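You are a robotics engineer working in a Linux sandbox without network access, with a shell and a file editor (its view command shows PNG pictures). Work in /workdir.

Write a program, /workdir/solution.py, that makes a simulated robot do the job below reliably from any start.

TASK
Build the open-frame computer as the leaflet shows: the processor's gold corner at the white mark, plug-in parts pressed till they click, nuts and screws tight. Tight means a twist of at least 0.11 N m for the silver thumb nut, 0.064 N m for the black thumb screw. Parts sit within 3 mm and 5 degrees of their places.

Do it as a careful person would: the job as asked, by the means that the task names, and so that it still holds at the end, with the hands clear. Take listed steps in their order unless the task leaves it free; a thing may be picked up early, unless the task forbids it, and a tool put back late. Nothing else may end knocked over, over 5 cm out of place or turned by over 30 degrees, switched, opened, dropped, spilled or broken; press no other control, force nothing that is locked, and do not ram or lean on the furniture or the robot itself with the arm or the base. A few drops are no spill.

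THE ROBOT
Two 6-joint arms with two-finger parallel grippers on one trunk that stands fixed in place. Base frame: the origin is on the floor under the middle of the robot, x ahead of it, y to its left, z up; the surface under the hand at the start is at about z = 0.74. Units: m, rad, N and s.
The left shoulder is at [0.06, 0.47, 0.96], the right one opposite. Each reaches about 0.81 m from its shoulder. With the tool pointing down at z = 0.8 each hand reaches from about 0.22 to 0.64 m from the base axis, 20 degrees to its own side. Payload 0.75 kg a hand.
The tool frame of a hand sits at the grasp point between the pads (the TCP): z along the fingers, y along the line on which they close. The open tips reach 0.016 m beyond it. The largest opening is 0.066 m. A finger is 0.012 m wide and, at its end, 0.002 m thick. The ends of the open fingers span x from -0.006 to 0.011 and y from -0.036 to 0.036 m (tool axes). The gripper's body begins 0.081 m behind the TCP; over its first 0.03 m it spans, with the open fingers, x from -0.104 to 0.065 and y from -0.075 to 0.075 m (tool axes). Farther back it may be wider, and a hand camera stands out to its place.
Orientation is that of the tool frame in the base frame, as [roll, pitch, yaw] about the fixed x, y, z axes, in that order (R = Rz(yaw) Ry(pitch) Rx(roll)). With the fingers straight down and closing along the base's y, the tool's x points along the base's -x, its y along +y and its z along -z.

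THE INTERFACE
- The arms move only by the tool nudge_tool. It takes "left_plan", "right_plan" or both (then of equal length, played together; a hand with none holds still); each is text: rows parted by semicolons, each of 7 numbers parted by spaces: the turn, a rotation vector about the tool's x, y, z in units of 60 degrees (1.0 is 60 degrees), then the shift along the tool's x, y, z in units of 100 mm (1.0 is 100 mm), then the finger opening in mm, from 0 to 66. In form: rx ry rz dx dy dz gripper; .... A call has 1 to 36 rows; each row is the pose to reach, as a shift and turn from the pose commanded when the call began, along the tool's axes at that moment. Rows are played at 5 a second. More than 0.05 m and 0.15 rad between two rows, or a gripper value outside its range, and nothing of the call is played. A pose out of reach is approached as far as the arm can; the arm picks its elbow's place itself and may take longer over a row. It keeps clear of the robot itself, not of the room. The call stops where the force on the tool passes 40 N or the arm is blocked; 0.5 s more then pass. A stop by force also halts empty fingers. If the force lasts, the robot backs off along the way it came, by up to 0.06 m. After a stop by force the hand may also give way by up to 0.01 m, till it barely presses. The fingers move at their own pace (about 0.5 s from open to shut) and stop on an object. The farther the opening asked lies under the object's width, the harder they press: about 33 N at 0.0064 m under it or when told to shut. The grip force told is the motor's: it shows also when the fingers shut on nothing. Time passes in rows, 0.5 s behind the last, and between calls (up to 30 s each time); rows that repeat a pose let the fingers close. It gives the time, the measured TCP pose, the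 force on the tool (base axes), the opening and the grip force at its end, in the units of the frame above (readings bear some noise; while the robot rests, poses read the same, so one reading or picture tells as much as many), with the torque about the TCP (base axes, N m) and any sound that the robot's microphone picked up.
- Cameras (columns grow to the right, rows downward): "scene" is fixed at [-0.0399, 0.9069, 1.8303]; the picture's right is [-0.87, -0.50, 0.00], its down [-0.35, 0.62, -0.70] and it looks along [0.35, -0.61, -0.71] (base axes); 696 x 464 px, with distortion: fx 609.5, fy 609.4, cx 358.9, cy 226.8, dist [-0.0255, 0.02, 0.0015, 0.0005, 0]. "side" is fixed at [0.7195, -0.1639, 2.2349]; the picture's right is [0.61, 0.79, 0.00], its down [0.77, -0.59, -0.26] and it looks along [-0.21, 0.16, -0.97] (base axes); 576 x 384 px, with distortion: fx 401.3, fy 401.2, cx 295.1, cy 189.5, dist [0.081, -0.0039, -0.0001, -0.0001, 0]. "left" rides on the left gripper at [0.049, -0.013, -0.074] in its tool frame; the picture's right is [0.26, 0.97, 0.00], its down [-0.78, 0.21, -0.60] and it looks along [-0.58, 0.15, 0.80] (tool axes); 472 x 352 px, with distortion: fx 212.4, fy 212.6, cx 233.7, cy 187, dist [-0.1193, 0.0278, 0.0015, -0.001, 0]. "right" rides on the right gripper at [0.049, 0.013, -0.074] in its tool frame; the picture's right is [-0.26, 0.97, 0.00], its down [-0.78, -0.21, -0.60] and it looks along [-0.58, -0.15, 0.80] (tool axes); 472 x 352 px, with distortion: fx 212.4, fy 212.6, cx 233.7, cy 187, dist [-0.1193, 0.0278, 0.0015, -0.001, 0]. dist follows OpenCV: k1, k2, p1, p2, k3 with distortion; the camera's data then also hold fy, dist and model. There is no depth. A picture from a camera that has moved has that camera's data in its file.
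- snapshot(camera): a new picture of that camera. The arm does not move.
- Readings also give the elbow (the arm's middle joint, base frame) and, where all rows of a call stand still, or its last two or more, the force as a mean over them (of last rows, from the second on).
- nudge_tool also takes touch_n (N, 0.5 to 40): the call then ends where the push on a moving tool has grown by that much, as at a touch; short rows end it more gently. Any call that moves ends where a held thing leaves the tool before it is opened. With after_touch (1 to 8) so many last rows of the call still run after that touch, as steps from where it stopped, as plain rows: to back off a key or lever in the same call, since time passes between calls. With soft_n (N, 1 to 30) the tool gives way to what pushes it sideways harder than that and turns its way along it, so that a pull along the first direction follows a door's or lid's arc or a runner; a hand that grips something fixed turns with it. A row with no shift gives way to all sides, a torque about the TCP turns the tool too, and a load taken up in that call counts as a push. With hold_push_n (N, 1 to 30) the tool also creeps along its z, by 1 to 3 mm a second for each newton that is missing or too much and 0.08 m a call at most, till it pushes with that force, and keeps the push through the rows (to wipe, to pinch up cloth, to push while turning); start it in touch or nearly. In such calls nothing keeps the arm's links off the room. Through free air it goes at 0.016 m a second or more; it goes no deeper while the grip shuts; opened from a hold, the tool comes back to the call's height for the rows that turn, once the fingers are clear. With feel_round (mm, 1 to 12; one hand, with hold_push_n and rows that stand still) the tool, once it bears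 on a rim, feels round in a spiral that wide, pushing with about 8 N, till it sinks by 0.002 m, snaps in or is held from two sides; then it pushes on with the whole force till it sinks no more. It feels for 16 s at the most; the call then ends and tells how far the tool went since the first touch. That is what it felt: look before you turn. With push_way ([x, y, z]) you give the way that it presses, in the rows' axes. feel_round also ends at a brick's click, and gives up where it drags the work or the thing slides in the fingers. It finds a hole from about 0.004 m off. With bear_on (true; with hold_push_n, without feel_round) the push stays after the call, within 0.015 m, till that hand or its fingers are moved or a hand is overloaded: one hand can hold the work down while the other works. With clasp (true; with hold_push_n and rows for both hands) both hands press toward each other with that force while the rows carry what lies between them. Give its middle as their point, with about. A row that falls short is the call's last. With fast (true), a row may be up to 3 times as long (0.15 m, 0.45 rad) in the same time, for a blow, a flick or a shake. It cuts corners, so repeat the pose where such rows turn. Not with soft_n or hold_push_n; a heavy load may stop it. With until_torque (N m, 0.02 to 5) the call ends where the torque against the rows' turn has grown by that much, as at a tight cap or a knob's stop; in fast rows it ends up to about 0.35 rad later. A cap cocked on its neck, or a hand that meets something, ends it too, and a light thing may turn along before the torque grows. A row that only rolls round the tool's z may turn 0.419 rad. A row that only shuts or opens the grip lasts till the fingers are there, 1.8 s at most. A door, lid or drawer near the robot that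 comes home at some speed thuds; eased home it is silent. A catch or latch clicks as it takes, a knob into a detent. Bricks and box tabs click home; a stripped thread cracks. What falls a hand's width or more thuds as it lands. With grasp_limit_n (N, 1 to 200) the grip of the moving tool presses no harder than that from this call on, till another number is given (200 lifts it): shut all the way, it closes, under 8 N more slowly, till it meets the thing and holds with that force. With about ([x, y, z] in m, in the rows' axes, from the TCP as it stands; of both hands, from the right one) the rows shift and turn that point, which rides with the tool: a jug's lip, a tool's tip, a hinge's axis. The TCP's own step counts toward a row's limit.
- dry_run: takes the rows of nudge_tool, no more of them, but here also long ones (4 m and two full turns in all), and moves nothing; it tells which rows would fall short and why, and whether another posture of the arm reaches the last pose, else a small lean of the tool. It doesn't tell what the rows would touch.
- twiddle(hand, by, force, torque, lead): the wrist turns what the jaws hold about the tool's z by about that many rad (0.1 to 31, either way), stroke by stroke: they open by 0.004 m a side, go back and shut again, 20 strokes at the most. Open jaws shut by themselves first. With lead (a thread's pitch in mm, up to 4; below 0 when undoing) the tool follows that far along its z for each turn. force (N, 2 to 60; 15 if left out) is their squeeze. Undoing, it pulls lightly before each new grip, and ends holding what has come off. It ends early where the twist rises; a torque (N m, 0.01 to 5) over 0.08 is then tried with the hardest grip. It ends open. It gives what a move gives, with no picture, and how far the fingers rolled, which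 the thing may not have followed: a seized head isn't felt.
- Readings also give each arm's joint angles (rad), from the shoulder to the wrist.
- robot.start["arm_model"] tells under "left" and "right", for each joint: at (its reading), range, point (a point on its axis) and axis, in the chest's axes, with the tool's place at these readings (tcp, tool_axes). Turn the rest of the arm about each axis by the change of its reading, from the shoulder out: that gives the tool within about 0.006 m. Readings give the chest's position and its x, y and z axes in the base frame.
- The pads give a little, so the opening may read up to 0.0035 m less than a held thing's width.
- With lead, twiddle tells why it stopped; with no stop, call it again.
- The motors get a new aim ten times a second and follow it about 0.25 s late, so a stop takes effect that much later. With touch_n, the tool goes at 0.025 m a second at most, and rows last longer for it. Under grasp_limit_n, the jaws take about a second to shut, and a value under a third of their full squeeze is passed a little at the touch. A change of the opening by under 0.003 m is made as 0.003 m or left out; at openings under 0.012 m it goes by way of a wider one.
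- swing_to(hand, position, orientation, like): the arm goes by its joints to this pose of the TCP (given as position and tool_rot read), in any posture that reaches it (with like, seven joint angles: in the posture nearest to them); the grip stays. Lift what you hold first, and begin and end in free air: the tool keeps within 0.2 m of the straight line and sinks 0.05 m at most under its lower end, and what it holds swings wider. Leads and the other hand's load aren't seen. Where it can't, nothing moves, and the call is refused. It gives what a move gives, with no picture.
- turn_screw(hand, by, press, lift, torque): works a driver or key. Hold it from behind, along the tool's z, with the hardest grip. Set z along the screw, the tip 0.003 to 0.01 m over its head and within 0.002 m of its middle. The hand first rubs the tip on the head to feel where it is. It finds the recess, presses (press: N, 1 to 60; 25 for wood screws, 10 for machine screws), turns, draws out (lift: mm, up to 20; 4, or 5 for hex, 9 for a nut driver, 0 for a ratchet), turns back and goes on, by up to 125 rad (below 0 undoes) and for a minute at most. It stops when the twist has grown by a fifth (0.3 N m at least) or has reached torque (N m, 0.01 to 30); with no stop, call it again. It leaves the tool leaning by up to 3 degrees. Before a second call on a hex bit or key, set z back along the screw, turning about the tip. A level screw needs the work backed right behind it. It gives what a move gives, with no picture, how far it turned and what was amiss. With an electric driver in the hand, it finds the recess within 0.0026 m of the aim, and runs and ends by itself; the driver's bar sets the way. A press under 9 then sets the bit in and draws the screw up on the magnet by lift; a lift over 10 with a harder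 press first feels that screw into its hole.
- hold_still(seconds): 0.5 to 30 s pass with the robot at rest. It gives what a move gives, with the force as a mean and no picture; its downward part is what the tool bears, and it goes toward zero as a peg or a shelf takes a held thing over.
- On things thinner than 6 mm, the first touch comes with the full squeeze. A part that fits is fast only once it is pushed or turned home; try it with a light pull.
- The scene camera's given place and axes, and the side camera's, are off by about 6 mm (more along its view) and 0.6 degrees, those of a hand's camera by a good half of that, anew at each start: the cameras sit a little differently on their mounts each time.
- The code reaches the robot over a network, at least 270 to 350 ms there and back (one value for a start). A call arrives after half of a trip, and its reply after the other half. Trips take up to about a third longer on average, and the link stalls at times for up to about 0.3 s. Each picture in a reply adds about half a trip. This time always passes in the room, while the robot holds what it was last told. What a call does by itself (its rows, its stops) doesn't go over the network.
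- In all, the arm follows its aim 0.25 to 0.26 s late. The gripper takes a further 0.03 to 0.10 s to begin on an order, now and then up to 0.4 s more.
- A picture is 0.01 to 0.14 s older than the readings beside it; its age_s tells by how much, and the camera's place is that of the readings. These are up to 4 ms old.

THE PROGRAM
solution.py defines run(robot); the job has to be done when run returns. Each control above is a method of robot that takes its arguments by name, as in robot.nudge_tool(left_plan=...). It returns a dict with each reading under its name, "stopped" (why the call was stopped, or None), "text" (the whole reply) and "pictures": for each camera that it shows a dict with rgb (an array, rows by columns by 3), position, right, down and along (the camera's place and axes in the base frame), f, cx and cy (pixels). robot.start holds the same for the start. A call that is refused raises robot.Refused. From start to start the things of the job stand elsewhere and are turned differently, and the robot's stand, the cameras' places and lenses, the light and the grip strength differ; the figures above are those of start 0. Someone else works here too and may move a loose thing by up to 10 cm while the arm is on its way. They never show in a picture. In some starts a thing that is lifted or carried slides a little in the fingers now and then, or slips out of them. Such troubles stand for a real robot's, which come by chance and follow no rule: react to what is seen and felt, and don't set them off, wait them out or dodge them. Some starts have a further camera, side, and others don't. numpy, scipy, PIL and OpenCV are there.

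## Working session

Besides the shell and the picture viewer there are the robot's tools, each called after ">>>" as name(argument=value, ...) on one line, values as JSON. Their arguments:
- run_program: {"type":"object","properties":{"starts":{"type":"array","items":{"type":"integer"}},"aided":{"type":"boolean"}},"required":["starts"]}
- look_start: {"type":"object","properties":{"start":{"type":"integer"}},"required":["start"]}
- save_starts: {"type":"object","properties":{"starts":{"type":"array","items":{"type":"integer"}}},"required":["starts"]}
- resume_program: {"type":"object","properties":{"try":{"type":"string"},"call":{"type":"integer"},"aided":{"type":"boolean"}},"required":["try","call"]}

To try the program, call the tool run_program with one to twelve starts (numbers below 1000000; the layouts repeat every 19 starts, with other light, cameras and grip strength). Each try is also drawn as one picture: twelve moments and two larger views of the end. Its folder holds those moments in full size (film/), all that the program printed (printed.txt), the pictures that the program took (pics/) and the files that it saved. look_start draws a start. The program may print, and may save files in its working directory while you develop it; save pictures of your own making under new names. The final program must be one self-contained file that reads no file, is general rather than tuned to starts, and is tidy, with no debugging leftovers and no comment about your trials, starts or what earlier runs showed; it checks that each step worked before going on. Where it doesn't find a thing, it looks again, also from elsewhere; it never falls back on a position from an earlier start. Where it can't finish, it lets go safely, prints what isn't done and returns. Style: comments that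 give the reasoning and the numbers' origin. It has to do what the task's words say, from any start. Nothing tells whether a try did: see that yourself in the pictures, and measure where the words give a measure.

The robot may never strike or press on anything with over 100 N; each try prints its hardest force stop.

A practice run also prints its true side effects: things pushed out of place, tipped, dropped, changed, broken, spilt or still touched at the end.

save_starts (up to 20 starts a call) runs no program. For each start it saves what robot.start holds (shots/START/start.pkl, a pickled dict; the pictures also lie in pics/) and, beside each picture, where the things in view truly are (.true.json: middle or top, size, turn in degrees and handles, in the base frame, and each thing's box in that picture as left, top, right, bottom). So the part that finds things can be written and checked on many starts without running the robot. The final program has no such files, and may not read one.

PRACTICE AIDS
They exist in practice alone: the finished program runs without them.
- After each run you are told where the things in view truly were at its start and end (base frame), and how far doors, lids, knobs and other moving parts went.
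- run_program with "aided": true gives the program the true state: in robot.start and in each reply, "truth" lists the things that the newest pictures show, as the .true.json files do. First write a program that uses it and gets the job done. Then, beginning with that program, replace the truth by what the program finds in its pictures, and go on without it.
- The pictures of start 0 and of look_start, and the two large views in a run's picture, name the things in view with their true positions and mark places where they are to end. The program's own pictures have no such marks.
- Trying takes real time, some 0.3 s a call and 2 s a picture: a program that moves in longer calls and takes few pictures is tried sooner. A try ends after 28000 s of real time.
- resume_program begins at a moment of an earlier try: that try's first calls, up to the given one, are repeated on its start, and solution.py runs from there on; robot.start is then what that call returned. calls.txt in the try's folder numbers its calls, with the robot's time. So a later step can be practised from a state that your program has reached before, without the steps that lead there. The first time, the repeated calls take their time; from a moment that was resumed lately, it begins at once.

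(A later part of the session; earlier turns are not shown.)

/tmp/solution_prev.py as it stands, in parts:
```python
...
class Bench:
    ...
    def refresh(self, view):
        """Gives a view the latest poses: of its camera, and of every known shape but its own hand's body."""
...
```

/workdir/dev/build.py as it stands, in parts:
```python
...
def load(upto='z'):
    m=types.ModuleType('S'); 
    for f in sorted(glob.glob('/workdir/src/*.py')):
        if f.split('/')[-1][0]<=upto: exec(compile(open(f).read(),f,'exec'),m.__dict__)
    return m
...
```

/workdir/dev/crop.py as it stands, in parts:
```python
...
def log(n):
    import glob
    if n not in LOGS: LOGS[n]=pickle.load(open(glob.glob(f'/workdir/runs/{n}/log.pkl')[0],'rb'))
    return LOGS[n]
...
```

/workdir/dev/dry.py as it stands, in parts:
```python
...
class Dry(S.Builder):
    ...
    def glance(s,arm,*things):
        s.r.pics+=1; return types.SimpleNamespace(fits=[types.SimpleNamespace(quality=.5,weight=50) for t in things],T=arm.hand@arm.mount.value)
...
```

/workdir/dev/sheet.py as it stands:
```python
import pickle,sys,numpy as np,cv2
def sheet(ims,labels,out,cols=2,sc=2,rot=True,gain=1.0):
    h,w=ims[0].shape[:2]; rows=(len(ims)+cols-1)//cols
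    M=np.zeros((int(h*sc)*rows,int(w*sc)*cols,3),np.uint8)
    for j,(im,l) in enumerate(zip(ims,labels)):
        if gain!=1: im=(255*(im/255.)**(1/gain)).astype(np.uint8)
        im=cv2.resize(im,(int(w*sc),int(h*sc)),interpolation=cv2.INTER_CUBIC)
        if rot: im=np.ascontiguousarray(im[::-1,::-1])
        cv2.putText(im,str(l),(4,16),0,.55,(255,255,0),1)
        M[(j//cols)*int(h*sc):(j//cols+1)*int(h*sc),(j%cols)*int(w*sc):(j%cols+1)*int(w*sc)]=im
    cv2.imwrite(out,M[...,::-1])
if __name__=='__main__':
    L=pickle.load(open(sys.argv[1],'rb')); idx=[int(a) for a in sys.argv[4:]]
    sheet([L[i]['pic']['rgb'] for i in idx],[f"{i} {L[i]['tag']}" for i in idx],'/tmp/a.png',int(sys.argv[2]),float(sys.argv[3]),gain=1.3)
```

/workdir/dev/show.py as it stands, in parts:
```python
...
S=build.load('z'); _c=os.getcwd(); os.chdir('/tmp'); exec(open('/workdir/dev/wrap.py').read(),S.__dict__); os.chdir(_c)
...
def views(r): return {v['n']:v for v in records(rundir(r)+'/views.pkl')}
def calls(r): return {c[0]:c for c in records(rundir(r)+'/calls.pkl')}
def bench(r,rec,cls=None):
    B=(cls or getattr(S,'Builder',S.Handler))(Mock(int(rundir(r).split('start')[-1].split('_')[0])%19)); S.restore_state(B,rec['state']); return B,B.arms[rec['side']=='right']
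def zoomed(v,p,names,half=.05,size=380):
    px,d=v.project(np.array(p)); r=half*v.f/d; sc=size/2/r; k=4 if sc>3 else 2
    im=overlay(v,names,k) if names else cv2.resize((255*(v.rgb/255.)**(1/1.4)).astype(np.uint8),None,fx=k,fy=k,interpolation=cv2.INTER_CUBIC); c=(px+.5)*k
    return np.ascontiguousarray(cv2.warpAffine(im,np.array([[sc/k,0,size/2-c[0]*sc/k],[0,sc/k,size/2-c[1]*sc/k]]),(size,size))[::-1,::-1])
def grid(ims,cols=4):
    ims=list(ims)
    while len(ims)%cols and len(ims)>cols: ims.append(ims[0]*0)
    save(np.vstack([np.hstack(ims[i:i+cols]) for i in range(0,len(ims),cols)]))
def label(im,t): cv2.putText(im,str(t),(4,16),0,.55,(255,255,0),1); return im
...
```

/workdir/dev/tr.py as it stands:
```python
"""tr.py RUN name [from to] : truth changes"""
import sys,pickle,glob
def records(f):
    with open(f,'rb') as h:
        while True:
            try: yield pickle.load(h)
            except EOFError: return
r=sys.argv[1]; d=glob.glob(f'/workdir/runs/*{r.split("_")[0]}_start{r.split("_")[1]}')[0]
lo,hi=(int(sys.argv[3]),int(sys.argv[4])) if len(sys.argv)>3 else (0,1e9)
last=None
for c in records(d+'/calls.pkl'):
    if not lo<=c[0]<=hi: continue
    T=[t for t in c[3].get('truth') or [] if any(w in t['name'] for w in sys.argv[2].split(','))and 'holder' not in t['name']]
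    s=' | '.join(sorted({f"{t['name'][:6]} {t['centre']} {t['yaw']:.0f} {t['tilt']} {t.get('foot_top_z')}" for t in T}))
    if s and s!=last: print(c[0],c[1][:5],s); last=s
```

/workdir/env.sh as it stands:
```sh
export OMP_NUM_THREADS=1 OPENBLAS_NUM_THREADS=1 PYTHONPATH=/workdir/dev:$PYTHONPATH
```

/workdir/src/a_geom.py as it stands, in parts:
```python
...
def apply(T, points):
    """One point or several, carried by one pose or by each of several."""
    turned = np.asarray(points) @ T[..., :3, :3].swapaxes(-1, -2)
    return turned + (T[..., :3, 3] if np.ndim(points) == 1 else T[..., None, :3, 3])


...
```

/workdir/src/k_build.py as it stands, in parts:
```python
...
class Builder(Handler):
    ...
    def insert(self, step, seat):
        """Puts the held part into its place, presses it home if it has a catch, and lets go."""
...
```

View /tmp/a.png

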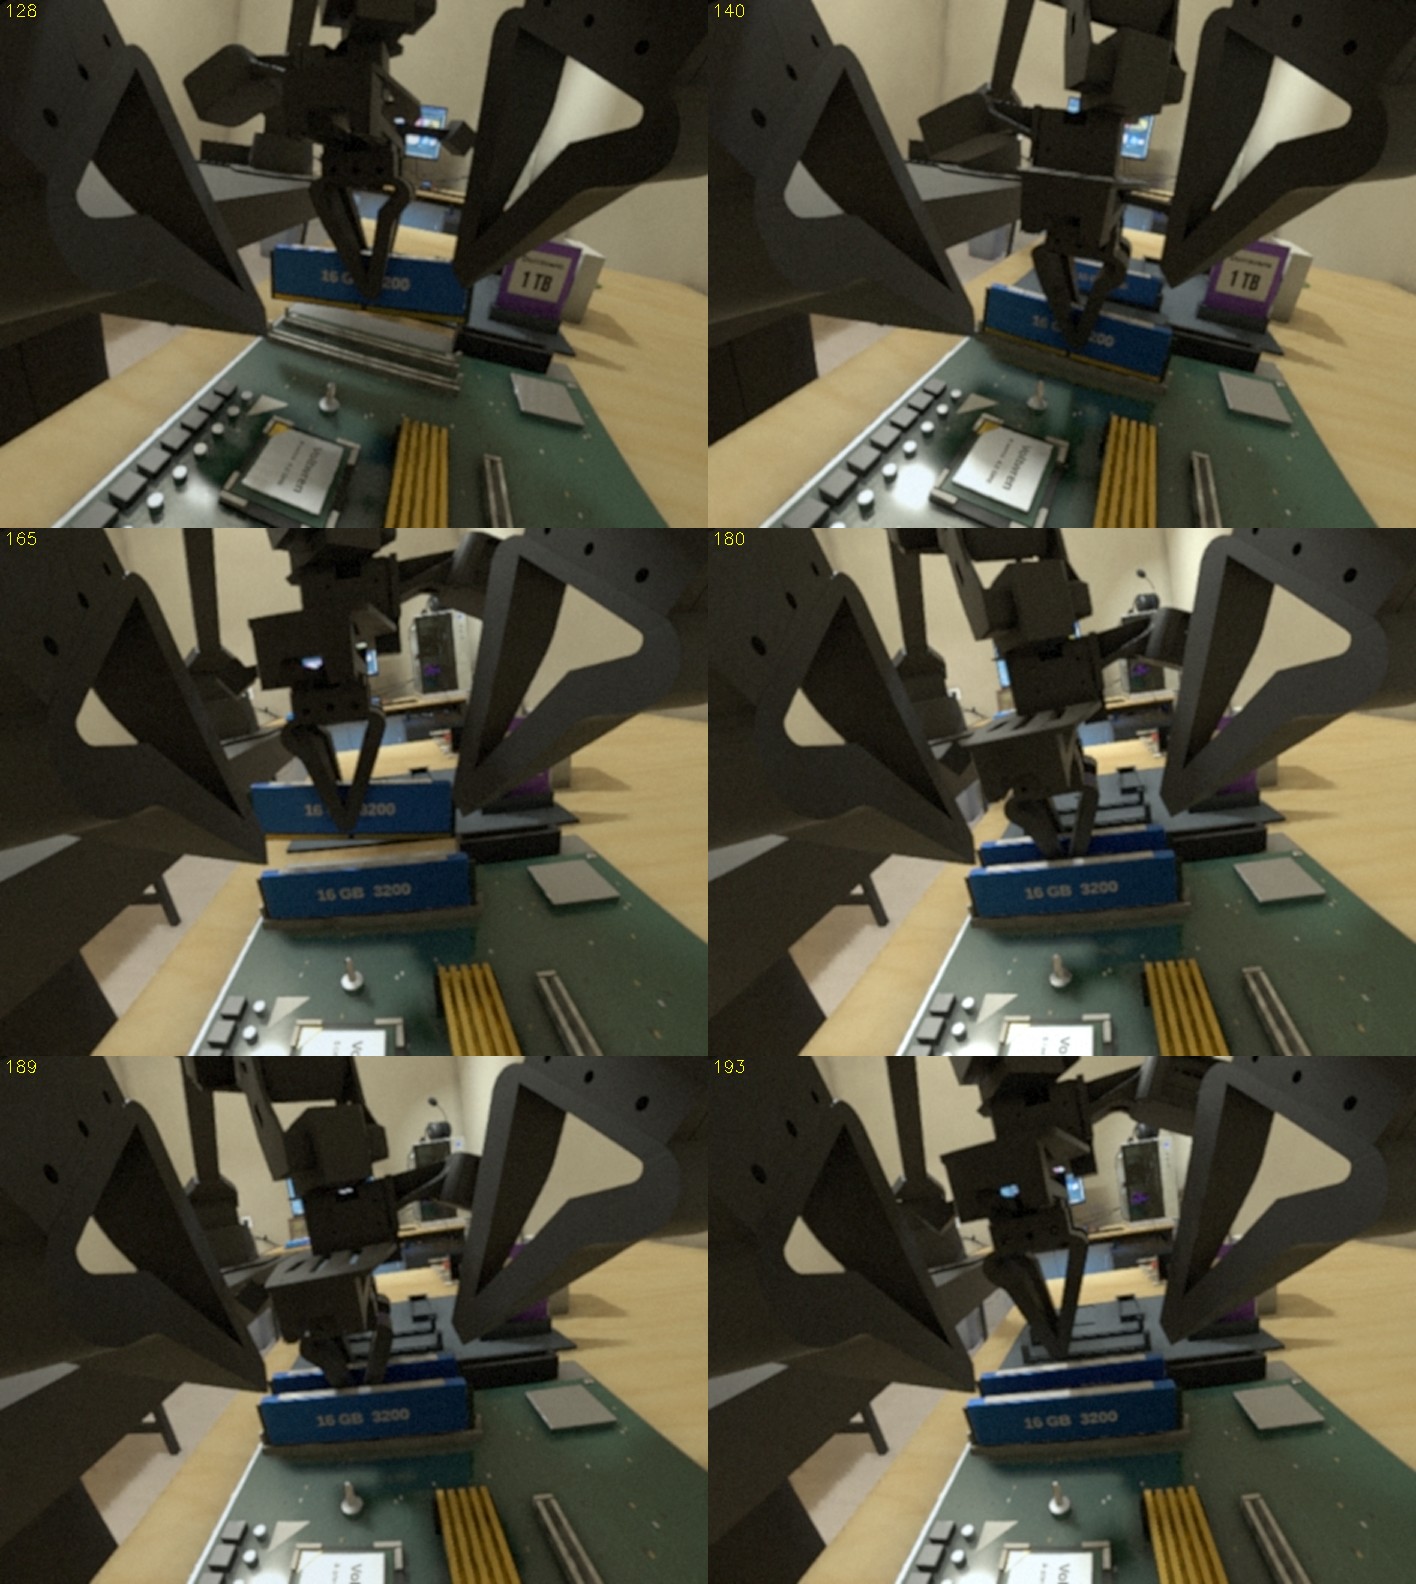

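```bash
cd /workdir; . ./env.sh; cut -c1-150 runs/022_start111/log.txt | grep -v "settle\|fits\|looked\|refit\|seek\| ring \|truth" | awk '/STEP memory 1/{p=1} /STEP cooler/{p=0} p' | grep -v "press 6.5\|press 11\|confirm\|shut\|lifted\|over" | head -90; python3 dev/tr.py 22_111 memory 0 900| cut -c1-150 | awk '/0.78[0-9]\] -?[0-9]+ [0-9]+ \[0.76/' | head -50
```

```text
126 286 STEP memory 1
126 286 LEG memory 1 left 0.547 True [-0.123 -0.013 -0.992] [-0.13 0.001 -0.991] [0.359 0.083 0.76] [0 0.002 1] True
146 330 down [0.2 -2.1 7.4] 0.556 [-2.8 3 2.2] 6
150 340 seen [-1.3 2.9 0] 0.82 [-1.2 2.7 -0.1] 6
155 351 down [0.5 0.9 5.1] 0.126 [-2.5 3 0.4] 6
159 361 seen [-1.5 1.8 0.1] 0.725 [-1.7 1.8 -1.3] 6
160 365 slid [0.3 1.5 -1.8] 0.319 [3.1 -2.4 0.9] 6
163 371 press 15.5 [0.1 1.4 -2.8] [1.2 -2.2 19.2]
164 374 press 20 [0.2 1.3 -3.1] [4.8 -5.8 27.9]
165 376 press 24.5 [-0.9 1.6 -9.9] [-0.6 -0.7 25.5]
168 378 home? [-1.5 1.1 -5.3] 1.78 [2 -2.1 -3.4] 6
172 383 let go [0.3 0 -3] 1.37
175 396 to press [-1 -0.2 -1.5] 5.59
183 412 press 15.5 [-0.5 -2.3 4.5] [0 0.8 30.1]
184 414   * nudge_tool stopped in row 6 (left hand): the force on the tool passed its limit at 42 N (the readings are from after the stop); the comman
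187 417 to press [-0.1 0.4 1.7] 7.6
187 417 TROUBLE memory 1 the memory does not sit in its place
195 431 again 0.70/1.11 0.70/1.11 0.69/1.06
197 438 to press [0.3 0.3 2.1] 7.22
197 438 TROUBLE memory 1 the memory does not sit in its place
205 453 again 0.83/1.24 0.84/1.25 0.83/1.22
207 460 to press [0.3 0.3 2.2] 7.09
207 460 TROUBLE memory 1 the memory does not sit in its place
215 473 again 0.69/1.06 0.69/1.05 0.69/1.05
217 480 to press [0.2 0.4 2.3] 7.04
217 480 TROUBLE memory 1 the memory does not sit in its place
225 494 again 0.68/1.06 0.69/1.06 0.69/1.10
227 502 to press [0.2 0.3 2.3] 7.04
227 502 TROUBLE memory 1 the memory does not sit in its place
235 516 again 0.69/1.22 0.69/1.23 0.69/1.18
237 523 to press [0.2 0.3 2.1] 7.19
237 523 TROUBLE memory 1 the memory does not sit in its place
241 528 FAILED memory 1 Trouble('the memory could not be fitted')
244 536 MARK memory 1
244 536 TOOK memory 1 250 real 973
244 536 STEP memory 2
244 536 LEG memory 2 left 0.477 True [-0.119 -0.044 -0.992] [-0.129 0.001 -0.992] [0.359 0.109 0.76] [0.001 0.002 1] True
271 586 down [-1.8 3.2 5.7] 0.436 [-1.7 2.2 2.2] 6
274 591 seen [-4.5 3.9 5] 4.8 [-2.5 4.2 -0.6] 6
281 605 down [0.2 -1.8 8.9] 0.619 [-2 0.9 3] 6
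287 624 seen [0.3 1.6 4.9] 0.682 [-5.4 7.1 0.2] 6
288 629 slid [0.5 1.4 4.6] 0.17 [-5.6 5.6 6.7] 6
291 636 press 15.5 [0.4 0.9 2.5] [3.4 -3.3 25]
292 638 press 20 [0.146 0.971 -0.025] [0.7 -0.9 29.9]
293 640 press 24.5 [-1 0.9 -6.2] [4.1 -5.4 27.3]
296 642 home? [4.4 0.9 -6.9] 14.7 [6.1 -8.3 -0.5] 6
300 648 let go [3.7 0.9 -8] 11.4
300 648 TROUBLE memory 2 the memory does not sit in its place
309 666 again 0.56/0.35 0.60/0.35 0.61/0.40
311 676 to press [0.1 0 2.3] 1.6
319 692 press 15.5 [1.9 0.1 1.8] [2.4 -2.5 27]
320 695 press 20 [1.6 0.7 1.7] [3.1 -2.1 33.9]
324 700 to press [0.1 0.3 1.8] 1.18
332 718 press 15.5 [1.7 2.1 1.6] [-1.4 2.9 25]
333 720 press 20 [1.5 3.6 1.3] [4.1 -2.2 36]
335 724 LEG memory 2 left 0.45 True [0.018 -0 -1] [0.001 0.003 -1] [0.36 0.109 0.76] [0.001 0.003 1] True
356 764 down [-0.9 0.7 5] 0.399 [-1.8 1.6 4.7] 6
359 769 seen [-0.7 0.7 3.6] 1.27 [-1.3 1.6 2] 6
360 773 slid [-1 0.6 3.1] 0.238 [-0.4 1.2 10.5] 6
363 780 press 15.5 [-0.7 1.5 0.6] [0.4 0.6 25.5]
364 782 press 20 [-0.7 1.4 0.6] [-0.6 1.2 34.1]
367 784 home? [-1 1.7 1.5] 0.702 [3.8 -5.6 2.5] 6
371 790 let go [0.9 3.8 2.4] 4.51
371 790 TROUBLE memory 2 the memory does not sit in its place
382 813 again 0.64/0.12 0.64/0.11 0.63/0.05
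388 832 to press [-0 -1.3 1.1] 0.915
396 849   * nudge_tool None heard: snap
399 854 MARK memory 2
399 854 TOOK memory 2 318 real 1.46e+03
146 nudge memory [0.36, 0.078, 0.789] -90 2 [0.768, 0.81] | memory [0.374, 0.227, 0.765] -84 0 [0.746, 0.785]
147 nudge memory [0.36, 0.081, 0.786] -90 2 [0.765, 0.807] | memory [0.374, 0.227, 0.765] -84 0 [0.746, 0.785]
148 nudge memory [0.358, 0.083, 0.785] -90 2 [0.765, 0.804] | memory [0.374, 0.227, 0.765] -84 0 [0.746, 0.785]
157 nudge memory [0.358, 0.081, 0.787] -90 4 [0.767, 0.807] | memory [0.374, 0.227, 0.765] -84 0 [0.746, 0.785]
160 nudge memory [0.36, 0.081, 0.785] -90 4 [0.765, 0.805] | memory [0.374, 0.227, 0.765] -84 0 [0.746, 0.785]
161 nudge memory [0.36, 0.081, 0.784] -90 4 [0.765, 0.804] | memory [0.374, 0.227, 0.765] -84 0 [0.746, 0.785]
162 nudge memory [0.36, 0.081, 0.784] -90 4 [0.764, 0.804] | memory [0.374, 0.227, 0.765] -84 0 [0.746, 0.785]
163 nudge memory [0.36, 0.081, 0.784] -90 3 [0.764, 0.804] | memory [0.374, 0.227, 0.765] -84 0 [0.746, 0.785]
164 nudge memory [0.36, 0.081, 0.784] -90 4 [0.764, 0.805] | memory [0.374, 0.227, 0.765] -84 0 [0.746, 0.785]
165 nudge memory [0.36, 0.081, 0.784] -90 3 [0.764, 0.804] | memory [0.374, 0.227, 0.765] -84 0 [0.746, 0.785]
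166 nudge memory [0.36, 0.08, 0.784] -89 4 [0.763, 0.805] | memory [0.374, 0.227, 0.765] -84 0 [0.746, 0.785]
180 nudge memory [0.36, 0.078, 0.784] -89 10 [0.763, 0.804] | memory [0.374, 0.227, 0.765] -84 0 [0.746, 0.785]
181 nudge memory [0.36, 0.078, 0.783] -89 9 [0.763, 0.804] | memory [0.374, 0.227, 0.765] -84 0 [0.746, 0.785]
182 nudge memory [0.36, 0.078, 0.783] -89 8 [0.762, 0.804] | memory [0.374, 0.227, 0.765] -84 0 [0.746, 0.785]
183 nudge memory [0.36, 0.079, 0.783] -89 6 [0.762, 0.804] | memory [0.374, 0.227, 0.765] -84 0 [0.746, 0.785]
184 nudge memory [0.36, 0.079, 0.783] -89 7 [0.762, 0.804] | memory [0.374, 0.227, 0.765] -84 0 [0.746, 0.785]
255 nudge memory [0.36, 0.079, 0.783] -89 7 [0.762, 0.804] | memory [0.373, 0.227, 0.766] -84 2 [0.746, 0.785]
256 nudge memory [0.36, 0.079, 0.783] -89 7 [0.762, 0.804] | memory [0.374, 0.228, 0.802] -85 3 [0.782, 0.822]
257 snaps memory [0.36, 0.079, 0.783] -89 7 [0.762, 0.804] | memory [0.373, 0.228, 0.802] -85 2 [0.782, 0.821]
258 nudge memory [0.358, 0.104, 0.822] -89 8 [0.794, 0.851] | memory [0.36, 0.079, 0.783] -89 7 [0.762, 0.804]
259 nudge memory [0.358, 0.104, 0.823] -89 8 [0.794, 0.851] | memory [0.36, 0.079, 0.783] -89 7 [0.762, 0.804]
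261 snaps memory [0.359, 0.104, 0.823] -89 8 [0.794, 0.851] | memory [0.36, 0.079, 0.783] -89 7 [0.762, 0.804]
262 nudge memory [0.36, 0.079, 0.783] -89 7 [0.762, 0.804] | memory [0.36, 0.106, 0.806] -89 8 [0.778, 0.834]
264 nudge memory [0.359, 0.107, 0.802] -88 9 [0.773, 0.831] | memory [0.36, 0.079, 0.783] -89 7 [0.762, 0.804]
266 nudge memory [0.359, 0.106, 0.803] -88 8 [0.774, 0.832] | memory [0.36, 0.079, 0.783] -89 7 [0.762, 0.804]
268 nudge memory [0.359, 0.104, 0.799] -88 6 [0.774, 0.825] | memory [0.36, 0.079, 0.783] -89 7 [0.762, 0.804]
270 nudge memory [0.36, 0.079, 0.783] -89 7 [0.762, 0.804] | memory [0.36, 0.107, 0.802] -89 6 [0.776, 0.828]
271 nudge memory [0.357, 0.109, 0.788] -89 5 [0.764, 0.813] | memory [0.36, 0.079, 0.783] -89 7 [0.762, 0.804]
272 nudge memory [0.357, 0.11, 0.785] -89 6 [0.76, 0.81] | memory [0.36, 0.079, 0.783] -89 7 [0.762, 0.804]
275 nudge memory [0.358, 0.107, 0.798] -90 2 [0.778, 0.818] | memory [0.36, 0.079, 0.783] -89 7 [0.762, 0.804]
277 nudge memory [0.36, 0.079, 0.783] -89 7 [0.762, 0.804] | memory [0.361, 0.105, 0.801] -90 2 [0.781, 0.82]
279 nudge memory [0.36, 0.079, 0.783] -89 7 [0.762, 0.804] | memory [0.36, 0.106, 0.799] -90 1 [0.779, 0.819]
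281 nudge memory [0.36, 0.079, 0.783] -89 7 [0.762, 0.804] | memory [0.36, 0.105, 0.788] -90 1 [0.768, 0.808]
282 nudge memory [0.358, 0.11, 0.785] -90 1 [0.766, 0.805] | memory [0.36, 0.079, 0.783] -89 7 [0.762, 0.804]
283 nudge memory [0.36, 0.079, 0.783] -89 7 [0.762, 0.804] | memory [0.36, 0.107, 0.784] -90 1 [0.765, 0.804]
285 nudge memory [0.36, 0.079, 0.783] -89 7 [0.762, 0.804] | memory [0.36, 0.107, 0.784] -90 2 [0.765, 0.804]
288 nudge memory [0.36, 0.079, 0.783] -89 7 [0.762, 0.804] | memory [0.36, 0.107, 0.784] -90 1 [0.765, 0.804]
289 nudge memory [0.36, 0.079, 0.783] -89 7 [0.762, 0.804] | memory [0.36, 0.107, 0.784] -90 1 [0.764, 0.804]
290 nudge memory [0.36, 0.079, 0.783] -89 7 [0.762, 0.804] | memory [0.36, 0.107, 0.783] -90 1 [0.763, 0.803]
291 nudge memory [0.36, 0.079, 0.783] -89 7 [0.762, 0.804] | memory [0.36, 0.107, 0.783] -89 1 [0.762, 0.803]
319 nudge memory [0.36, 0.078, 0.783] -89 7 [0.762, 0.804] | memory [0.36, 0.107, 0.783] -89 1 [0.762, 0.803]
321 nudge memory [0.36, 0.078, 0.783] -89 7 [0.762, 0.804] | memory [0.36, 0.107, 0.783] -89 2 [0.762, 0.803]
330 nudge memory [0.36, 0.078, 0.783] -89 7 [0.762, 0.804] | memory [0.36, 0.108, 0.783] -89 3 [0.762, 0.803]
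332 nudge memory [0.36, 0.078, 0.783] -89 7 [0.762, 0.804] | memory [0.36, 0.108, 0.783] -89 5 [0.762, 0.803]
333 nudge memory [0.36, 0.078, 0.783] -89 7 [0.762, 0.804] | memory [0.36, 0.109, 0.782] -89 7 [0.761, 0.803]
334 nudge memory [0.36, 0.078, 0.783] -89 7 [0.762, 0.804] | memory [0.36, 0.109, 0.782] -89 6 [0.761, 0.803]
344 nudge memory [0.359, 0.109, 0.783] -90 4 [0.762, 0.805] | memory [0.36, 0.079, 0.783] -89 7 [0.762, 0.804]
345 nudge memory [0.36, 0.079, 0.783] -89 7 [0.762, 0.804] | memory [0.361, 0.106, 0.825] -89 4 [0.804, 0.846]
346 snaps memory [0.36, 0.079, 0.783] -89 7 [0.762, 0.804] | memory [0.361, 0.106, 0.825] -90 4 [0.804, 0.847]
347 nudge memory [0.359, 0.1, 0.823] -90 2 [0.802, 0.844] | memory [0.36, 0.079, 0.783] -89 7 [0.762, 0.804]
```

```bash
cd /workdir; . ./env.sh; python3 - <<'E'
import sys; sys.path.insert(0,'dev')
from show import *
ims=[]
for r,ns in (('22_97',(129,131,166,168)),('22_103',(413,415,417,512))):
  V=views(r)
  for n in ns:
    n=min(V,key=lambda k:abs(k-n)); B,arm=bench(r,V[n]); B.link.robot.snapshot=lambda camera:{'pictures':{camera:V[n]['pic']}}
    v=B.refresh(B.glance(arm)); 
    ims.append(label(zoomed(v,S.apply(B.things['frame'].T,np.array([5,105,25])*1e-3),[],.06,460),f'{r} {n}'))
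grid(ims,4)
E
```

```text
(no output)
```

View /tmp/a.png

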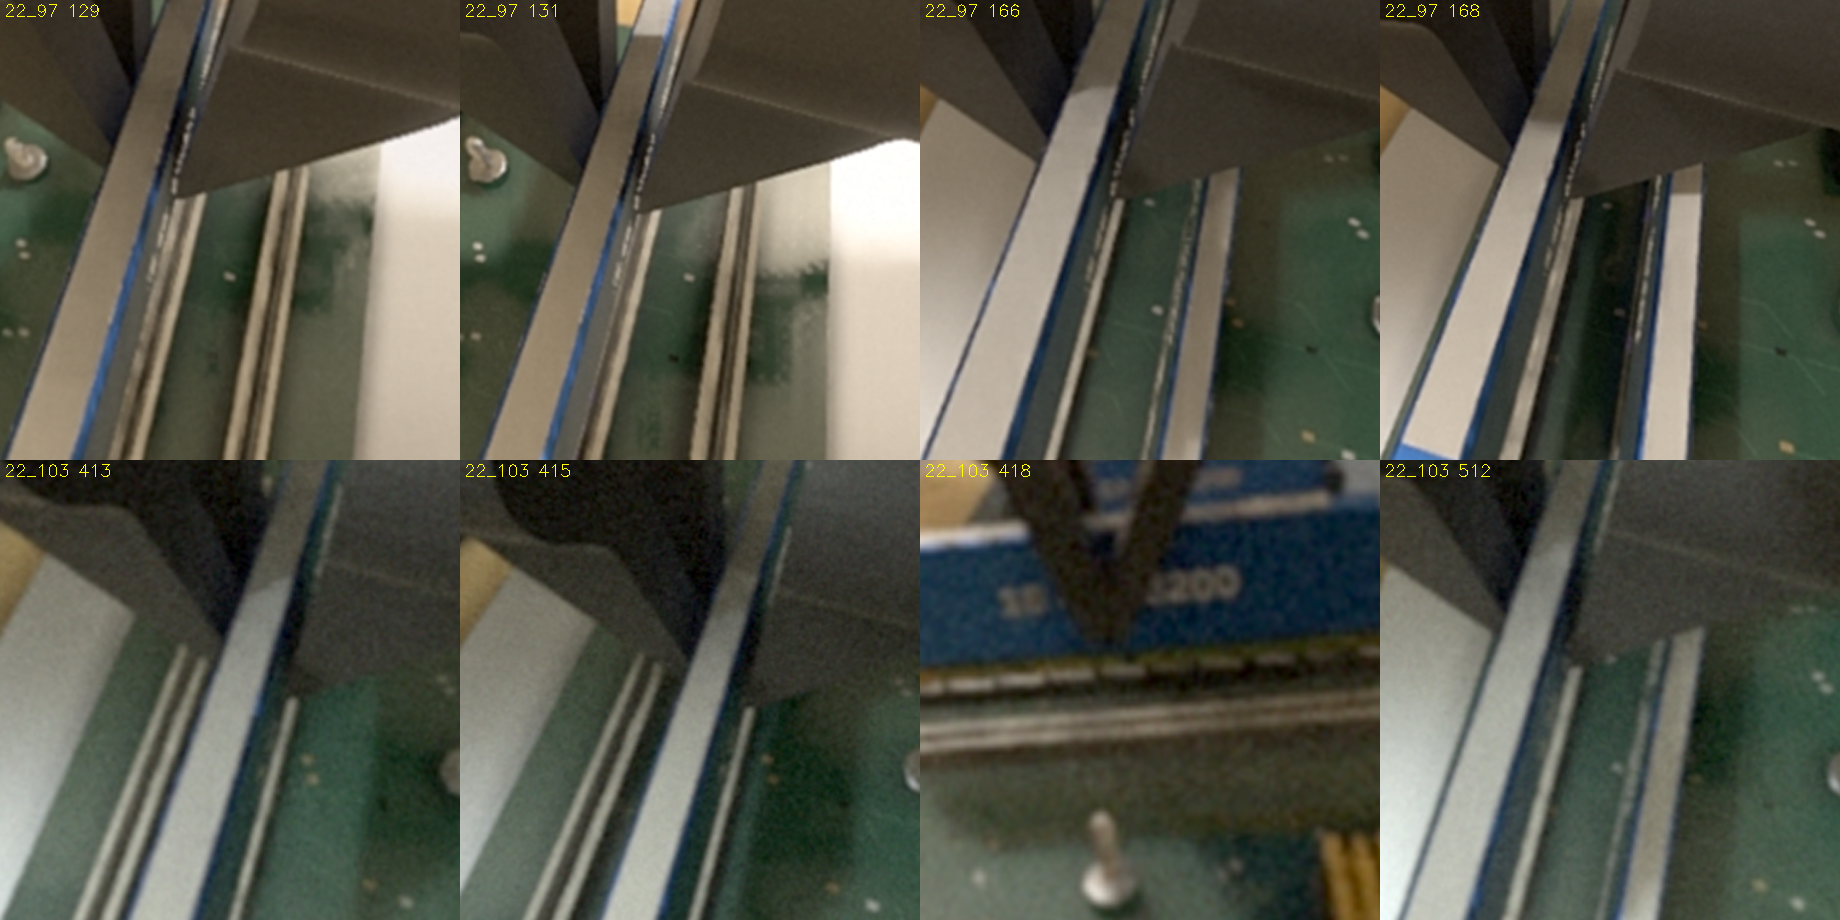

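```bash
cd /workdir; . ./env.sh; for s in 97 111; do echo == $s; cut -c1-170 runs/022_start$s/log.txt | grep -v "fits\|looked\|refit\|seek\| ring " | awk '/STEP fan/{p=1} p' | awk '/ over /{p=1} p'| head -42; done; python3 dev/tr.py 22_97 cooler 400 900| cut -c1-170 | tail -32
```

```text
== 97
384 886 over [-18.9 -3.4 58.9] 0.725 [3.3 -7.2 -1.1] 24.1
386 891 settle [-0.2 1.8 -5.3] [0.743 0.087 -0.001]
388 895 settle [-1.4 -0.4 4] [-0.219 -0.265 -0.042]
389 898 settle [-1 -0.8 3.4] [-0.219 -0.266 -0.042]
390 900 settle [-0.2 0.4 2.7] [-0.093 -0.062 -0.007]
391 900 hover [-2.2 -2.6 34.4] 0.518 [6.4 -10.7 0.7] 24.1
393 904 settle [0.2 -2.2 2.4] [-0.57 0.045 -0.022]
395 908 settle [-0 1.6 -1.6] [0.246 0.056 -0.238]
396 911 settle [0.858 0.695 -0.733] [0.114 -0.202 -0.025]
397 914 down [-0.4 0.7 32.2] 0.0714 [-4.3 7.1 -2.3] 24.1
400 919 seen [-0.9 -2 23.4] 1.29 [0 0.7 -1.6] 24.1
401 925 slid [-1.5 -0.7 7.4] 0.135 [3.4 -7.9 1.6] 24.1
403 925 home? [-1.4 -3.1 7.8] 1.48 [3.4 -7.9 1.6] 24.1
407 931 let go [-1.4 -2.7 -2.6] 1.28
407 931    truth cooler fan 931 [0.319 -0.062 0.844] -90 0 [0.798 0.89]
407 931    truth cooler fan 931 [0.319 -0.062 0.844] -90 0 [0.798 0.89]
407 931 TROUBLE fan the fan does not sit in its place
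416 951 again 0.66/2.18 0.66/2.16 0.43/1.70
418 958 to press [-0.8 -1.3 2.1] 1.61
420 962 settle [1 1.2 0.1] [-0.012 -0.207 0.076]
421 965 settle [1 -0.6 3.6] [0.277 -0.215 -0.113]
423 970 press 6.5 [-2 -0.3 -0] [-1.5 -2.7 9.8]
424 972 press 11 [-1.9 -0.5 0] [0.1 1.1 19.3]
425 974 press 15.5 [-1.9 -0.6 0.1] [-2.1 -2 26.1]
426 977 press 20 [-2 -0.7 0.1] [-4.5 -5.3 31]
427 978   * nudge_tool stopped in row 4 (right hand): the force on the tool passed its limit at 43 N (the readings are from after the stop); the commanded pose is now the
430 982 to press [-1.1 -0.9 2.3] 1.26
431 985 TROUBLE fan something is in the way of the hand
437 994 to press [-1.1 -0.7 2.3] 1.13
438 998 TROUBLE fan something is in the way of the hand
444 1006 to press [-1.1 -0.6 2.3] 1.01
445 1010 TROUBLE fan something is in the way of the hand
451 1018 to press [-1.2 -0.5 2.3] 0.944
452 1022 TROUBLE fan something is in the way of the hand
458 1030 to press [-1.2 -0.4 2.3] 0.893
459 1034 TROUBLE fan something is in the way of the hand
463 1039 FAILED fan Trouble('the fan could not be fitted')
465 1045 MARK fan
465 1045 TOOK fan 192 real 1.63e+03
465 1045 END [memory 2 fan] [1 1 1]
== 111
644 1429 over [-15.4 -0.5 61.1] 0.665 [2.4 -3.5 0.1] 24.2
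646 1434 settle [0.1 2.3 -2] [0.657 -0.003 0.02]
648 1438 settle [0 -1 1.5] [-0.127 0.026 -0.131]
649 1438 hover [-1.9 -0.6 35.8] 0.339 [1.9 -2.3 -1.5] 24.2
651 1442 settle [-1.2 -1.5 0.4] [-0.547 -0.285 0.066]
652 1446 settle [-0.2 0.2 1.4] [-0.324 -0.009 0.152]
653 1448 down [-1.4 0.7 30.1] 0.092 [-1.6 2.1 0.2] 24.2
656 1453 seen [-1.4 -0.5 25.2] 1.09 [-3.9 7.4 -3.6] 24.2
657 1460 slid [-1.2 -0.3 5.5] 0.325 [4.9 -8.1 0.1] 24.2
659 1460 home? [-1.3 -1.1 5.3] 0.556 [4.9 -8.1 0.1] 24.2
663 1466 let go [-0.067 0.426 -0.778] 0.718
663 1466    truth cooler fan 1.47e+03 [0.32 -0.011 0.844] -90 0 [0.798 0.89]
663 1466    truth cooler fan 1.47e+03 [0.32 -0.011 0.844] -90 0 [0.798 0.89]
666 1476 to press [-0.237 0.617 0.591] 0.361
668 1480 settle [1.3 -1.6 -0.1] [-0.172 -0.514 0.053]
669 1484 settle [0.8 -1 3.7] [0.276 -0.27 -0.016]
671 1488 press 6.5 [-0.6 1 1.1] [-0.9 -1.6 11.2]
672 1491 press 11 [-2.5 0.5 1.1] [0.6 0.7 19.5]
673 1493 press 15.5 [-2.8 0.1 1] [-0.4 0.4 26]
674 1496 press 20 [-2.8 0 0.9] [1.9 4.7 36.8]
678 1501 to press [-0.2 0.3 1.8] 0.305
680 1505 settle [-0.2 -2 -2.1] [-0.437 0.233 0.076]
682 1508 settle [0.7 2.8 4.2] [0.848 -0.262 -0.01]
684 1512 settle [0.4 -2 0.1] [-0.007 0.021 -0.085]
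685 1515 settle [0 -0.1 1.9] [0.121 -0.319 0.155]
687 1520 press 6.5 [-1.1 -1.8 1] [-4 -6.5 9]
688 1522 press 11 [-0.8 -1.8 0.9] [1.7 1.3 18.2]
689 1524 press 15.5 [-1.6 -2.3 0.5] [-1.9 -4.9 24.6]
690 1526 press 20 [-0.2 -2.3 0.6] [1.1 1.3 35.2]
692 1530 LEG fan right 12 True [-0.001 -0.001 -1] [-0.005 0.001 -1] [0.321 -0.009 0.827] [-0.005 0.001 1] True
694 1535 confirm fan 0.816
696 1539 settle [-0.517 0.953 -0.587] [-0.296 -0.014 -0.054]
698 1543 settle [0.2 1.5 -2.8] [-0.169 -0.095 -0.24]
699 1546 settle [-1.7 -1 -2.5] [-0.428 0.396 0.098]
700 1548 settle [-1.5 -0.8 -2.5] [-0.428 0.396 0.099]
701 1550 settle [-1.5 -0.6 -2.6] [-0.302 0.177 0.101]
702 1553 settle [-1.3 -0.8 -2.8] [-0.594 0.278 0.107]
703 1555 settle [-1 0.1 -2.7] [-0.081 0.305 -0.016]
704 1557 settle [-1 -0.1 -2.8] [-0.009 0.018 0.217]
704 1557 TROUBLE fan something is in the way of the hand
716 1584 again 0.75/1.61 0.79/1.67 0.44/0.14
718 1592 to press [-0.4 -0.7 1.4] 0.526
400 snaps cooler [0.319, -0.061, 0.87] -90 0 [0.824, 0.917] | tower  [0.34, -0.062, 0.827] -90 0 [0.766, 0.888]
401 nudge cooler [0.319, -0.061, 0.855] -90 0 [0.809, 0.901] | tower  [0.34, -0.062, 0.827] -90 0 [0.766, 0.888]
403 snaps cooler [0.319, -0.061, 0.855] -90 0 [0.808, 0.901] | tower  [0.34, -0.062, 0.827] -90 0 [0.766, 0.888]
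404 nudge cooler [0.319, -0.062, 0.844] -90 0 [0.798, 0.89] | tower  [0.34, -0.062, 0.827] -90 0 [0.766, 0.888]
```

```bash
cd /workdir; . ./env.sh; python3 dev/tr.py 22_103 cooler 584 630| cut -c1-170; grep -h "STEP fan" -A40 runs/01[6-9]*/log.txt runs/020*/log.txt | grep -i "snap\|TOOK fan\|FAILED fan\|let go\|to press" | cut -c1-140 | head -40
```

```text
584 nudge cooler [0.597, 0.358, 0.786] 72 0 [0.74, 0.832] | tower  [0.34, -0.011, 0.828] -90 0 [0.767, 0.889]
585 nudge cooler [0.597, 0.358, 0.786] 72 0 [0.74, 0.832] | tower  [0.34, -0.012, 0.827] -90 0 [0.766, 0.888]
601 nudge cooler [0.597, 0.358, 0.803] 72 0 [0.757, 0.849] | tower  [0.34, -0.012, 0.827] -90 0 [0.766, 0.888]
604 nudge cooler [0.302, -0.013, 0.903] -91 0 [0.856, 0.949] | tower  [0.34, -0.012, 0.827] -90 0 [0.766, 0.888]
605 nudge cooler [0.303, -0.013, 0.903] -90 0 [0.857, 0.949] | tower  [0.34, -0.012, 0.827] -90 0 [0.766, 0.888]
607 snaps cooler [0.303, -0.013, 0.904] -90 0 [0.857, 0.95] | tower  [0.34, -0.012, 0.827] -90 0 [0.766, 0.888]
608 nudge cooler [0.319, -0.015, 0.885] -90 1 [0.838, 0.931] | tower  [0.34, -0.012, 0.827] -90 0 [0.766, 0.888]
610 nudge cooler [0.318, -0.011, 0.88] -90 0 [0.833, 0.926] | tower  [0.34, -0.012, 0.827] -90 0 [0.766, 0.888]
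612 nudge cooler [0.319, -0.011, 0.879] -90 0 [0.833, 0.926] | tower  [0.34, -0.012, 0.827] -90 0 [0.766, 0.888]
613 nudge cooler [0.318, -0.012, 0.881] -90 0 [0.834, 0.927] | tower  [0.34, -0.012, 0.827] -90 0 [0.766, 0.888]
615 nudge cooler [0.318, -0.01, 0.886] -90 1 [0.839, 0.933] | tower  [0.34, -0.012, 0.827] -90 0 [0.766, 0.888]
617 nudge cooler [0.318, -0.013, 0.885] -90 0 [0.838, 0.931] | tower  [0.34, -0.012, 0.827] -90 0 [0.766, 0.888]
618 nudge cooler [0.318, -0.011, 0.884] -90 0 [0.838, 0.93] | tower  [0.34, -0.012, 0.827] -90 0 [0.766, 0.888]
619 nudge cooler [0.319, -0.011, 0.873] -90 1 [0.827, 0.92] | tower  [0.34, -0.012, 0.827] -90 0 [0.766, 0.888]
622 nudge cooler [0.319, -0.011, 0.854] -90 1 [0.808, 0.9] | tower  [0.34, -0.012, 0.827] -90 0 [0.766, 0.888]
624 snaps cooler [0.319, -0.011, 0.854] -90 1 [0.807, 0.9] | tower  [0.34, -0.012, 0.827] -90 0 [0.766, 0.888]
625 nudge cooler [0.296, -0.011, 0.83] -90 19 [0.782, 0.878] | tower  [0.322, -0.012, 0.82] -90 17 [0.751, 0.889]
626 nudge cooler [0.229, -0.002, 0.757] -90 103 [0.734, 0.779] | tower  [0.242, -0.003, 0.78] -90 103 [0.73, 0.83]
```

```bash
cd /workdir; . ./env.sh; python3 - <<'E'
import sys; sys.path.insert(0,'dev')
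from show import *
C=calls('22_103')
for n in range(619,628):
    c=C[n]; a=c[2]; r=c[3]
    pl=str(a.get('left_plan') or a.get('right_plan') or a)
    print(n,c[1],list(a),len(pl.split(';')),pl.split(';')[0][:70],'|',pl.split(';')[-1][:70]); 
    if 't' in r: print('    ',r['t'],r['left_position'],r['left_contact_force'],r['left_width'],r['right_position'],r.get('heard'))
E
ls pics | head -30; cat start0/pics/*.true.json 2>/dev/null | head -5; ls start0/pics shots/0 shots/0/pics
```

```text
619 nudge_tool ['left_plan'] 10 0.015244 0.005516 -0.031314 0.029521 0.062178 0.131839 13.000000 |  0.011129 0.020242 -0.000784 0.077320 -0.006461 0.152040 13.000000
     1645.3 [0.3155, -0.016, 0.9254] [3.8, -5.4, 0.5] 0.0242 [0.195, -0.0255, 0.928] None
620 snapshot ['camera'] 1 {'camera': 'right'} | {'camera': 'right'}
621 snapshot ['camera'] 1 {'camera': 'left'} | {'camera': 'left'}
622 nudge_tool ['left_plan'] 14 0.020054 0.027832 -0.032196 0.022917 0.040449 0.104337 13.000000 |  0.005089 0.021898 0.000501 0.060218 -0.016110 0.205426 13.000000
     1652.1 [0.315, -0.0169, 0.9061] [2.1, -3.9, 0.4] 0.0242 [0.1948, -0.0253, 0.9282] None
623 snapshot ['camera'] 1 {'camera': 'right'} | {'camera': 'right'}
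624 snapshot ['camera'] 1 {'camera': 'left'} | {'camera': 'left'}
625 nudge_tool ['left_plan'] 2 0.000000 0.000000 -0.000000 0.000000 0.000000 0.000000 33.200000 |  0.000000 0.000000 -0.000000 0.000000 0.000000 0.000000 33.200000
     1656.9 [0.3106, -0.0166, 0.9051] [0.6, -2.9, 1.1] 0.033 [0.1948, -0.0254, 0.9283] pop
626 nudge_tool ['left_plan'] 6 -0.014704 -0.022095 0.002364 -0.067093 0.013275 -0.256630 33.200000 |  -0.001936 -0.007564 0.005472 -0.042950 -0.023026 -0.483616 33.200000
     1658.9 [0.3081, -0.0066, 0.9479] [3.2, -4.8, 0.1] 0.0332 [0.1948, -0.0254, 0.9284] None
627 snapshot ['camera'] 1 {'camera': 'right'} | {'camera': 'right'}
shots/0:
pics
start.pkl

shots/0/pics:
000_left.json
000_left.png
000_left.true.json
000_right.json
000_right.png
000_right.true.json
000_scene.json
000_scene.png
000_scene.true.json
000_side.json
000_side.png
000_side.true.json

start0/pics:
000_left.json
000_left.png
000_right.json
000_right.png
000_scene.json
000_scene.png
000_side.json
000_side.png
```

View /workdir/start0/pics/000_scene.png

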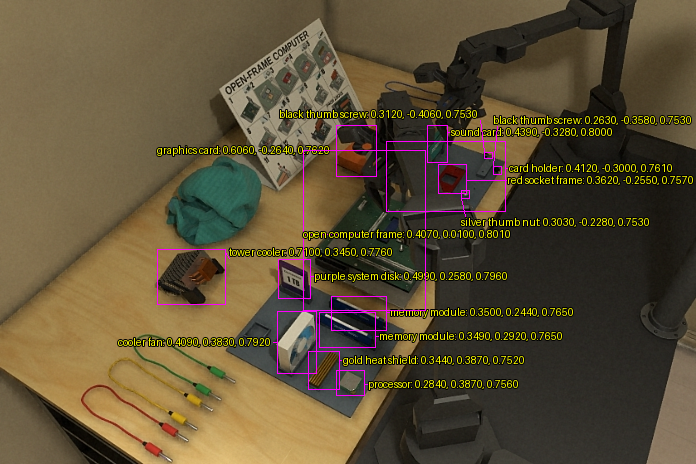

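```bash
cd /workdir; . ./env.sh; ls dev dev/*/ | tr '\n' ' ' | cut -c1-2500; echo; cat runs/022_start97/printed.txt | tail -60 | cut -c1-220
```

```text
dev: arm0.py build.py crop.py d2.py d3.py dry.py ds ds.py e1.py e2.py e3.py e4.py e5.py ed.py fitm.py ident.py kin.py logs.py m mock.py old poses.pkl refit.py replay.py s1.py s2.py s3.py s4.py s5.py s6.py s7.py s8.py s9.py sagfit.py sheet.py show.py skip.json small.py t2.py t8.py t9.py tie.py tr.py tri_nut.pkl tri_screw.pkl triples.py util.py wrap.py x1.py x2.py x3.py x4.py x5.py x6.py x7.py  dev/ds/: 57.pkl 61.pkl 62.pkl 63.pkl 64.pkl 65.pkl 66.pkl 67.pkl 72.pkl 73.pkl 74.pkl 75.pkl  dev/m/: cooler.txt cpu.txt fan.txt finger.txt frame.txt gpu.txt ltray.txt nut.txt ram.txt red.txt rtray.txt screw.txt shield.txt sound.txt  dev/old/: a_geom.py b_mat.py d_vision.py 

memory 2: the memory does not sit in its place; trying again
memory 2: something is in the way of the hand; trying again
memory 2: something is in the way of the hand; trying again
memory 2: something is in the way of the hand; trying again
memory 2: something is in the way of the hand; trying again
memory 2: something is in the way of the hand; trying again
fan: the fan does not sit in its place; trying again
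fan: something is in the way of the hand; trying again
fan: something is in the way of the hand; trying again
fan: something is in the way of the hand; trying again
fan: something is in the way of the hand; trying again
fan: something is in the way of the hand; trying again
failed: ['memory 2', 'fan']
```

```bash
cd /workdir; . ./env.sh; cat dev/crop.py | head -20; python3 - <<'E'
import pickle,glob,numpy as np
for f in glob.glob('/workdir/runs/00[2-6]*/log.pkl'):
    L=pickle.load(open(f,'rb')); print(f,len(L),[ (i,str(x.get('tag'))[:22]) for i,x in enumerate(L) if 'leaf' in str(x.get('tag'))])
E
ls -la runs/002_start10/pics runs/003_start10/pics | head -30; ls /tmp/*.png | head -30
```

```text
import sys; sys.path.insert(0,'/workdir/dev')
from util import *
LOGS={}
def log(n):
    import glob
    if n not in LOGS: LOGS[n]=pickle.load(open(glob.glob(f'/workdir/runs/{n}/log.pkl')[0],'rb'))
    return LOGS[n]
def crops(items,box,sc,cols,gain=1.5,out='/tmp/a.png'):
    x0,y0,x1,y1=box
    sheet([log(n)[i]['pic']['rgb'][y0:y1,x0:x1] for n,i in items],[f'{n[4:]} {i}' for n,i in items],out,cols,sc,gain=gain)
/workdir/runs/005_start13/log.pkl 45 []
/workdir/runs/005_start4/log.pkl 46 []
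/workdir/runs/005_start9/log.pkl 46 []
/workdir/runs/004_start10/log.pkl 46 []
/workdir/runs/006_start13/log.pkl 12 []
runs/002_start10/pics:
total 1292
drwxr-xr-x 2 agent agent   4096 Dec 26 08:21 .
drwxr-xr-x 3 agent agent   4096 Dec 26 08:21 ..
-rw-r--r-- 1 agent agent    276 Jan  1  1970 000_left.json
-rw-r--r-- 1 agent agent 225972 Jan  1  1970 000_left.png
-rw-r--r-- 1 agent agent    278 Jan  1  1970 000_right.json
-rw-r--r-- 1 agent agent 270846 Jan  1  1970 000_right.png
-rw-r--r-- 1 agent agent    275 Jan  1  1970 000_scene.json
-rw-r--r-- 1 agent agent 471295 Jan  1  1970 000_scene.png
-rw-r--r-- 1 agent agent    275 Jan  1  1970 000_side.json
-rw-r--r-- 1 agent agent 315493 Jan  1  1970 000_side.png

runs/003_start10/pics:
total 3124
drwxr-xr-x 2 agent agent   4096 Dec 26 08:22 .
drwxr-xr-x 4 agent agent   4096 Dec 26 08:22 ..
-rw-r--r-- 1 agent agent    276 Jan  1  1970 000_left.json
-rw-r--r-- 1 agent agent 209838 Jan  1  1970 000_left.png
-rw-r--r-- 1 agent agent    278 Jan  1  1970 000_right.json
-rw-r--r-- 1 agent agent 267599 Jan  1  1970 000_right.png
-rw-r--r-- 1 agent agent    275 Jan  1  1970 000_scene.json
-rw-r--r-- 1 agent agent 464455 Jan  1  1970 000_scene.png
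-rw-r--r-- 1 agent agent    275 Jan  1  1970 000_side.json
-rw-r--r-- 1 agent agent 301358 Jan  1  1970 000_side.png
-rw-r--r-- 1 agent agent    274 Jan  1  1970 003_right.json
-rw-r--r-- 1 agent agent 266594 Jan  1  1970 003_right.png
-rw-r--r-- 1 agent agent    275 Jan  1  1970 006_right.json
-rw-r--r-- 1 agent agent 269190 Jan  1  1970 006_right.png
-rw-r--r-- 1 agent agent    277 Jan  1  1970 008_right.json
/tmp/a.png
/tmp/b.png
/tmp/c.png
/tmp/cpu.png
/tmp/gpu.png
/tmp/m0.png
/tmp/m12.png
/tmp/m18.png
/tmp/m6.png
/tmp/nut.png
/tmp/ram.png
/tmp/red.png
/tmp/screw.png
/tmp/shield.png
/tmp/sound.png
```

```bash
cd /workdir; . ./env.sh; python3 - <<'E'
import sys; sys.path.insert(0,'dev')
from util import *
import glob,cv2
fs=sorted(glob.glob('runs/003_start10/pics/0*_right.png'))[1:]
print(fs)
ims=[cv2.resize(cv2.imread(f)[::-1,::-1],None,fx=1.4,fy=1.4,interpolation=cv2.INTER_CUBIC) for f in fs[:6]]
while len(ims)%3: ims.append(ims[0]*0)
im=np.vstack([np.hstack(ims[i:i+3]) for i in range(0,len(ims),3)])
cv2.imwrite('/tmp/a.png',(255*(im/255.)**(1/1.3)).astype(np.uint8))
E
```

```text
['runs/003_start10/pics/003_right.png', 'runs/003_start10/pics/006_right.png', 'runs/003_start10/pics/008_right.png', 'runs/003_start10/pics/010_right.png', 'runs/003_start10/pics/013_right.png', 'runs/003_start10/pics/015_right.png', 'runs/003_start10/pics/017_right.png']
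```

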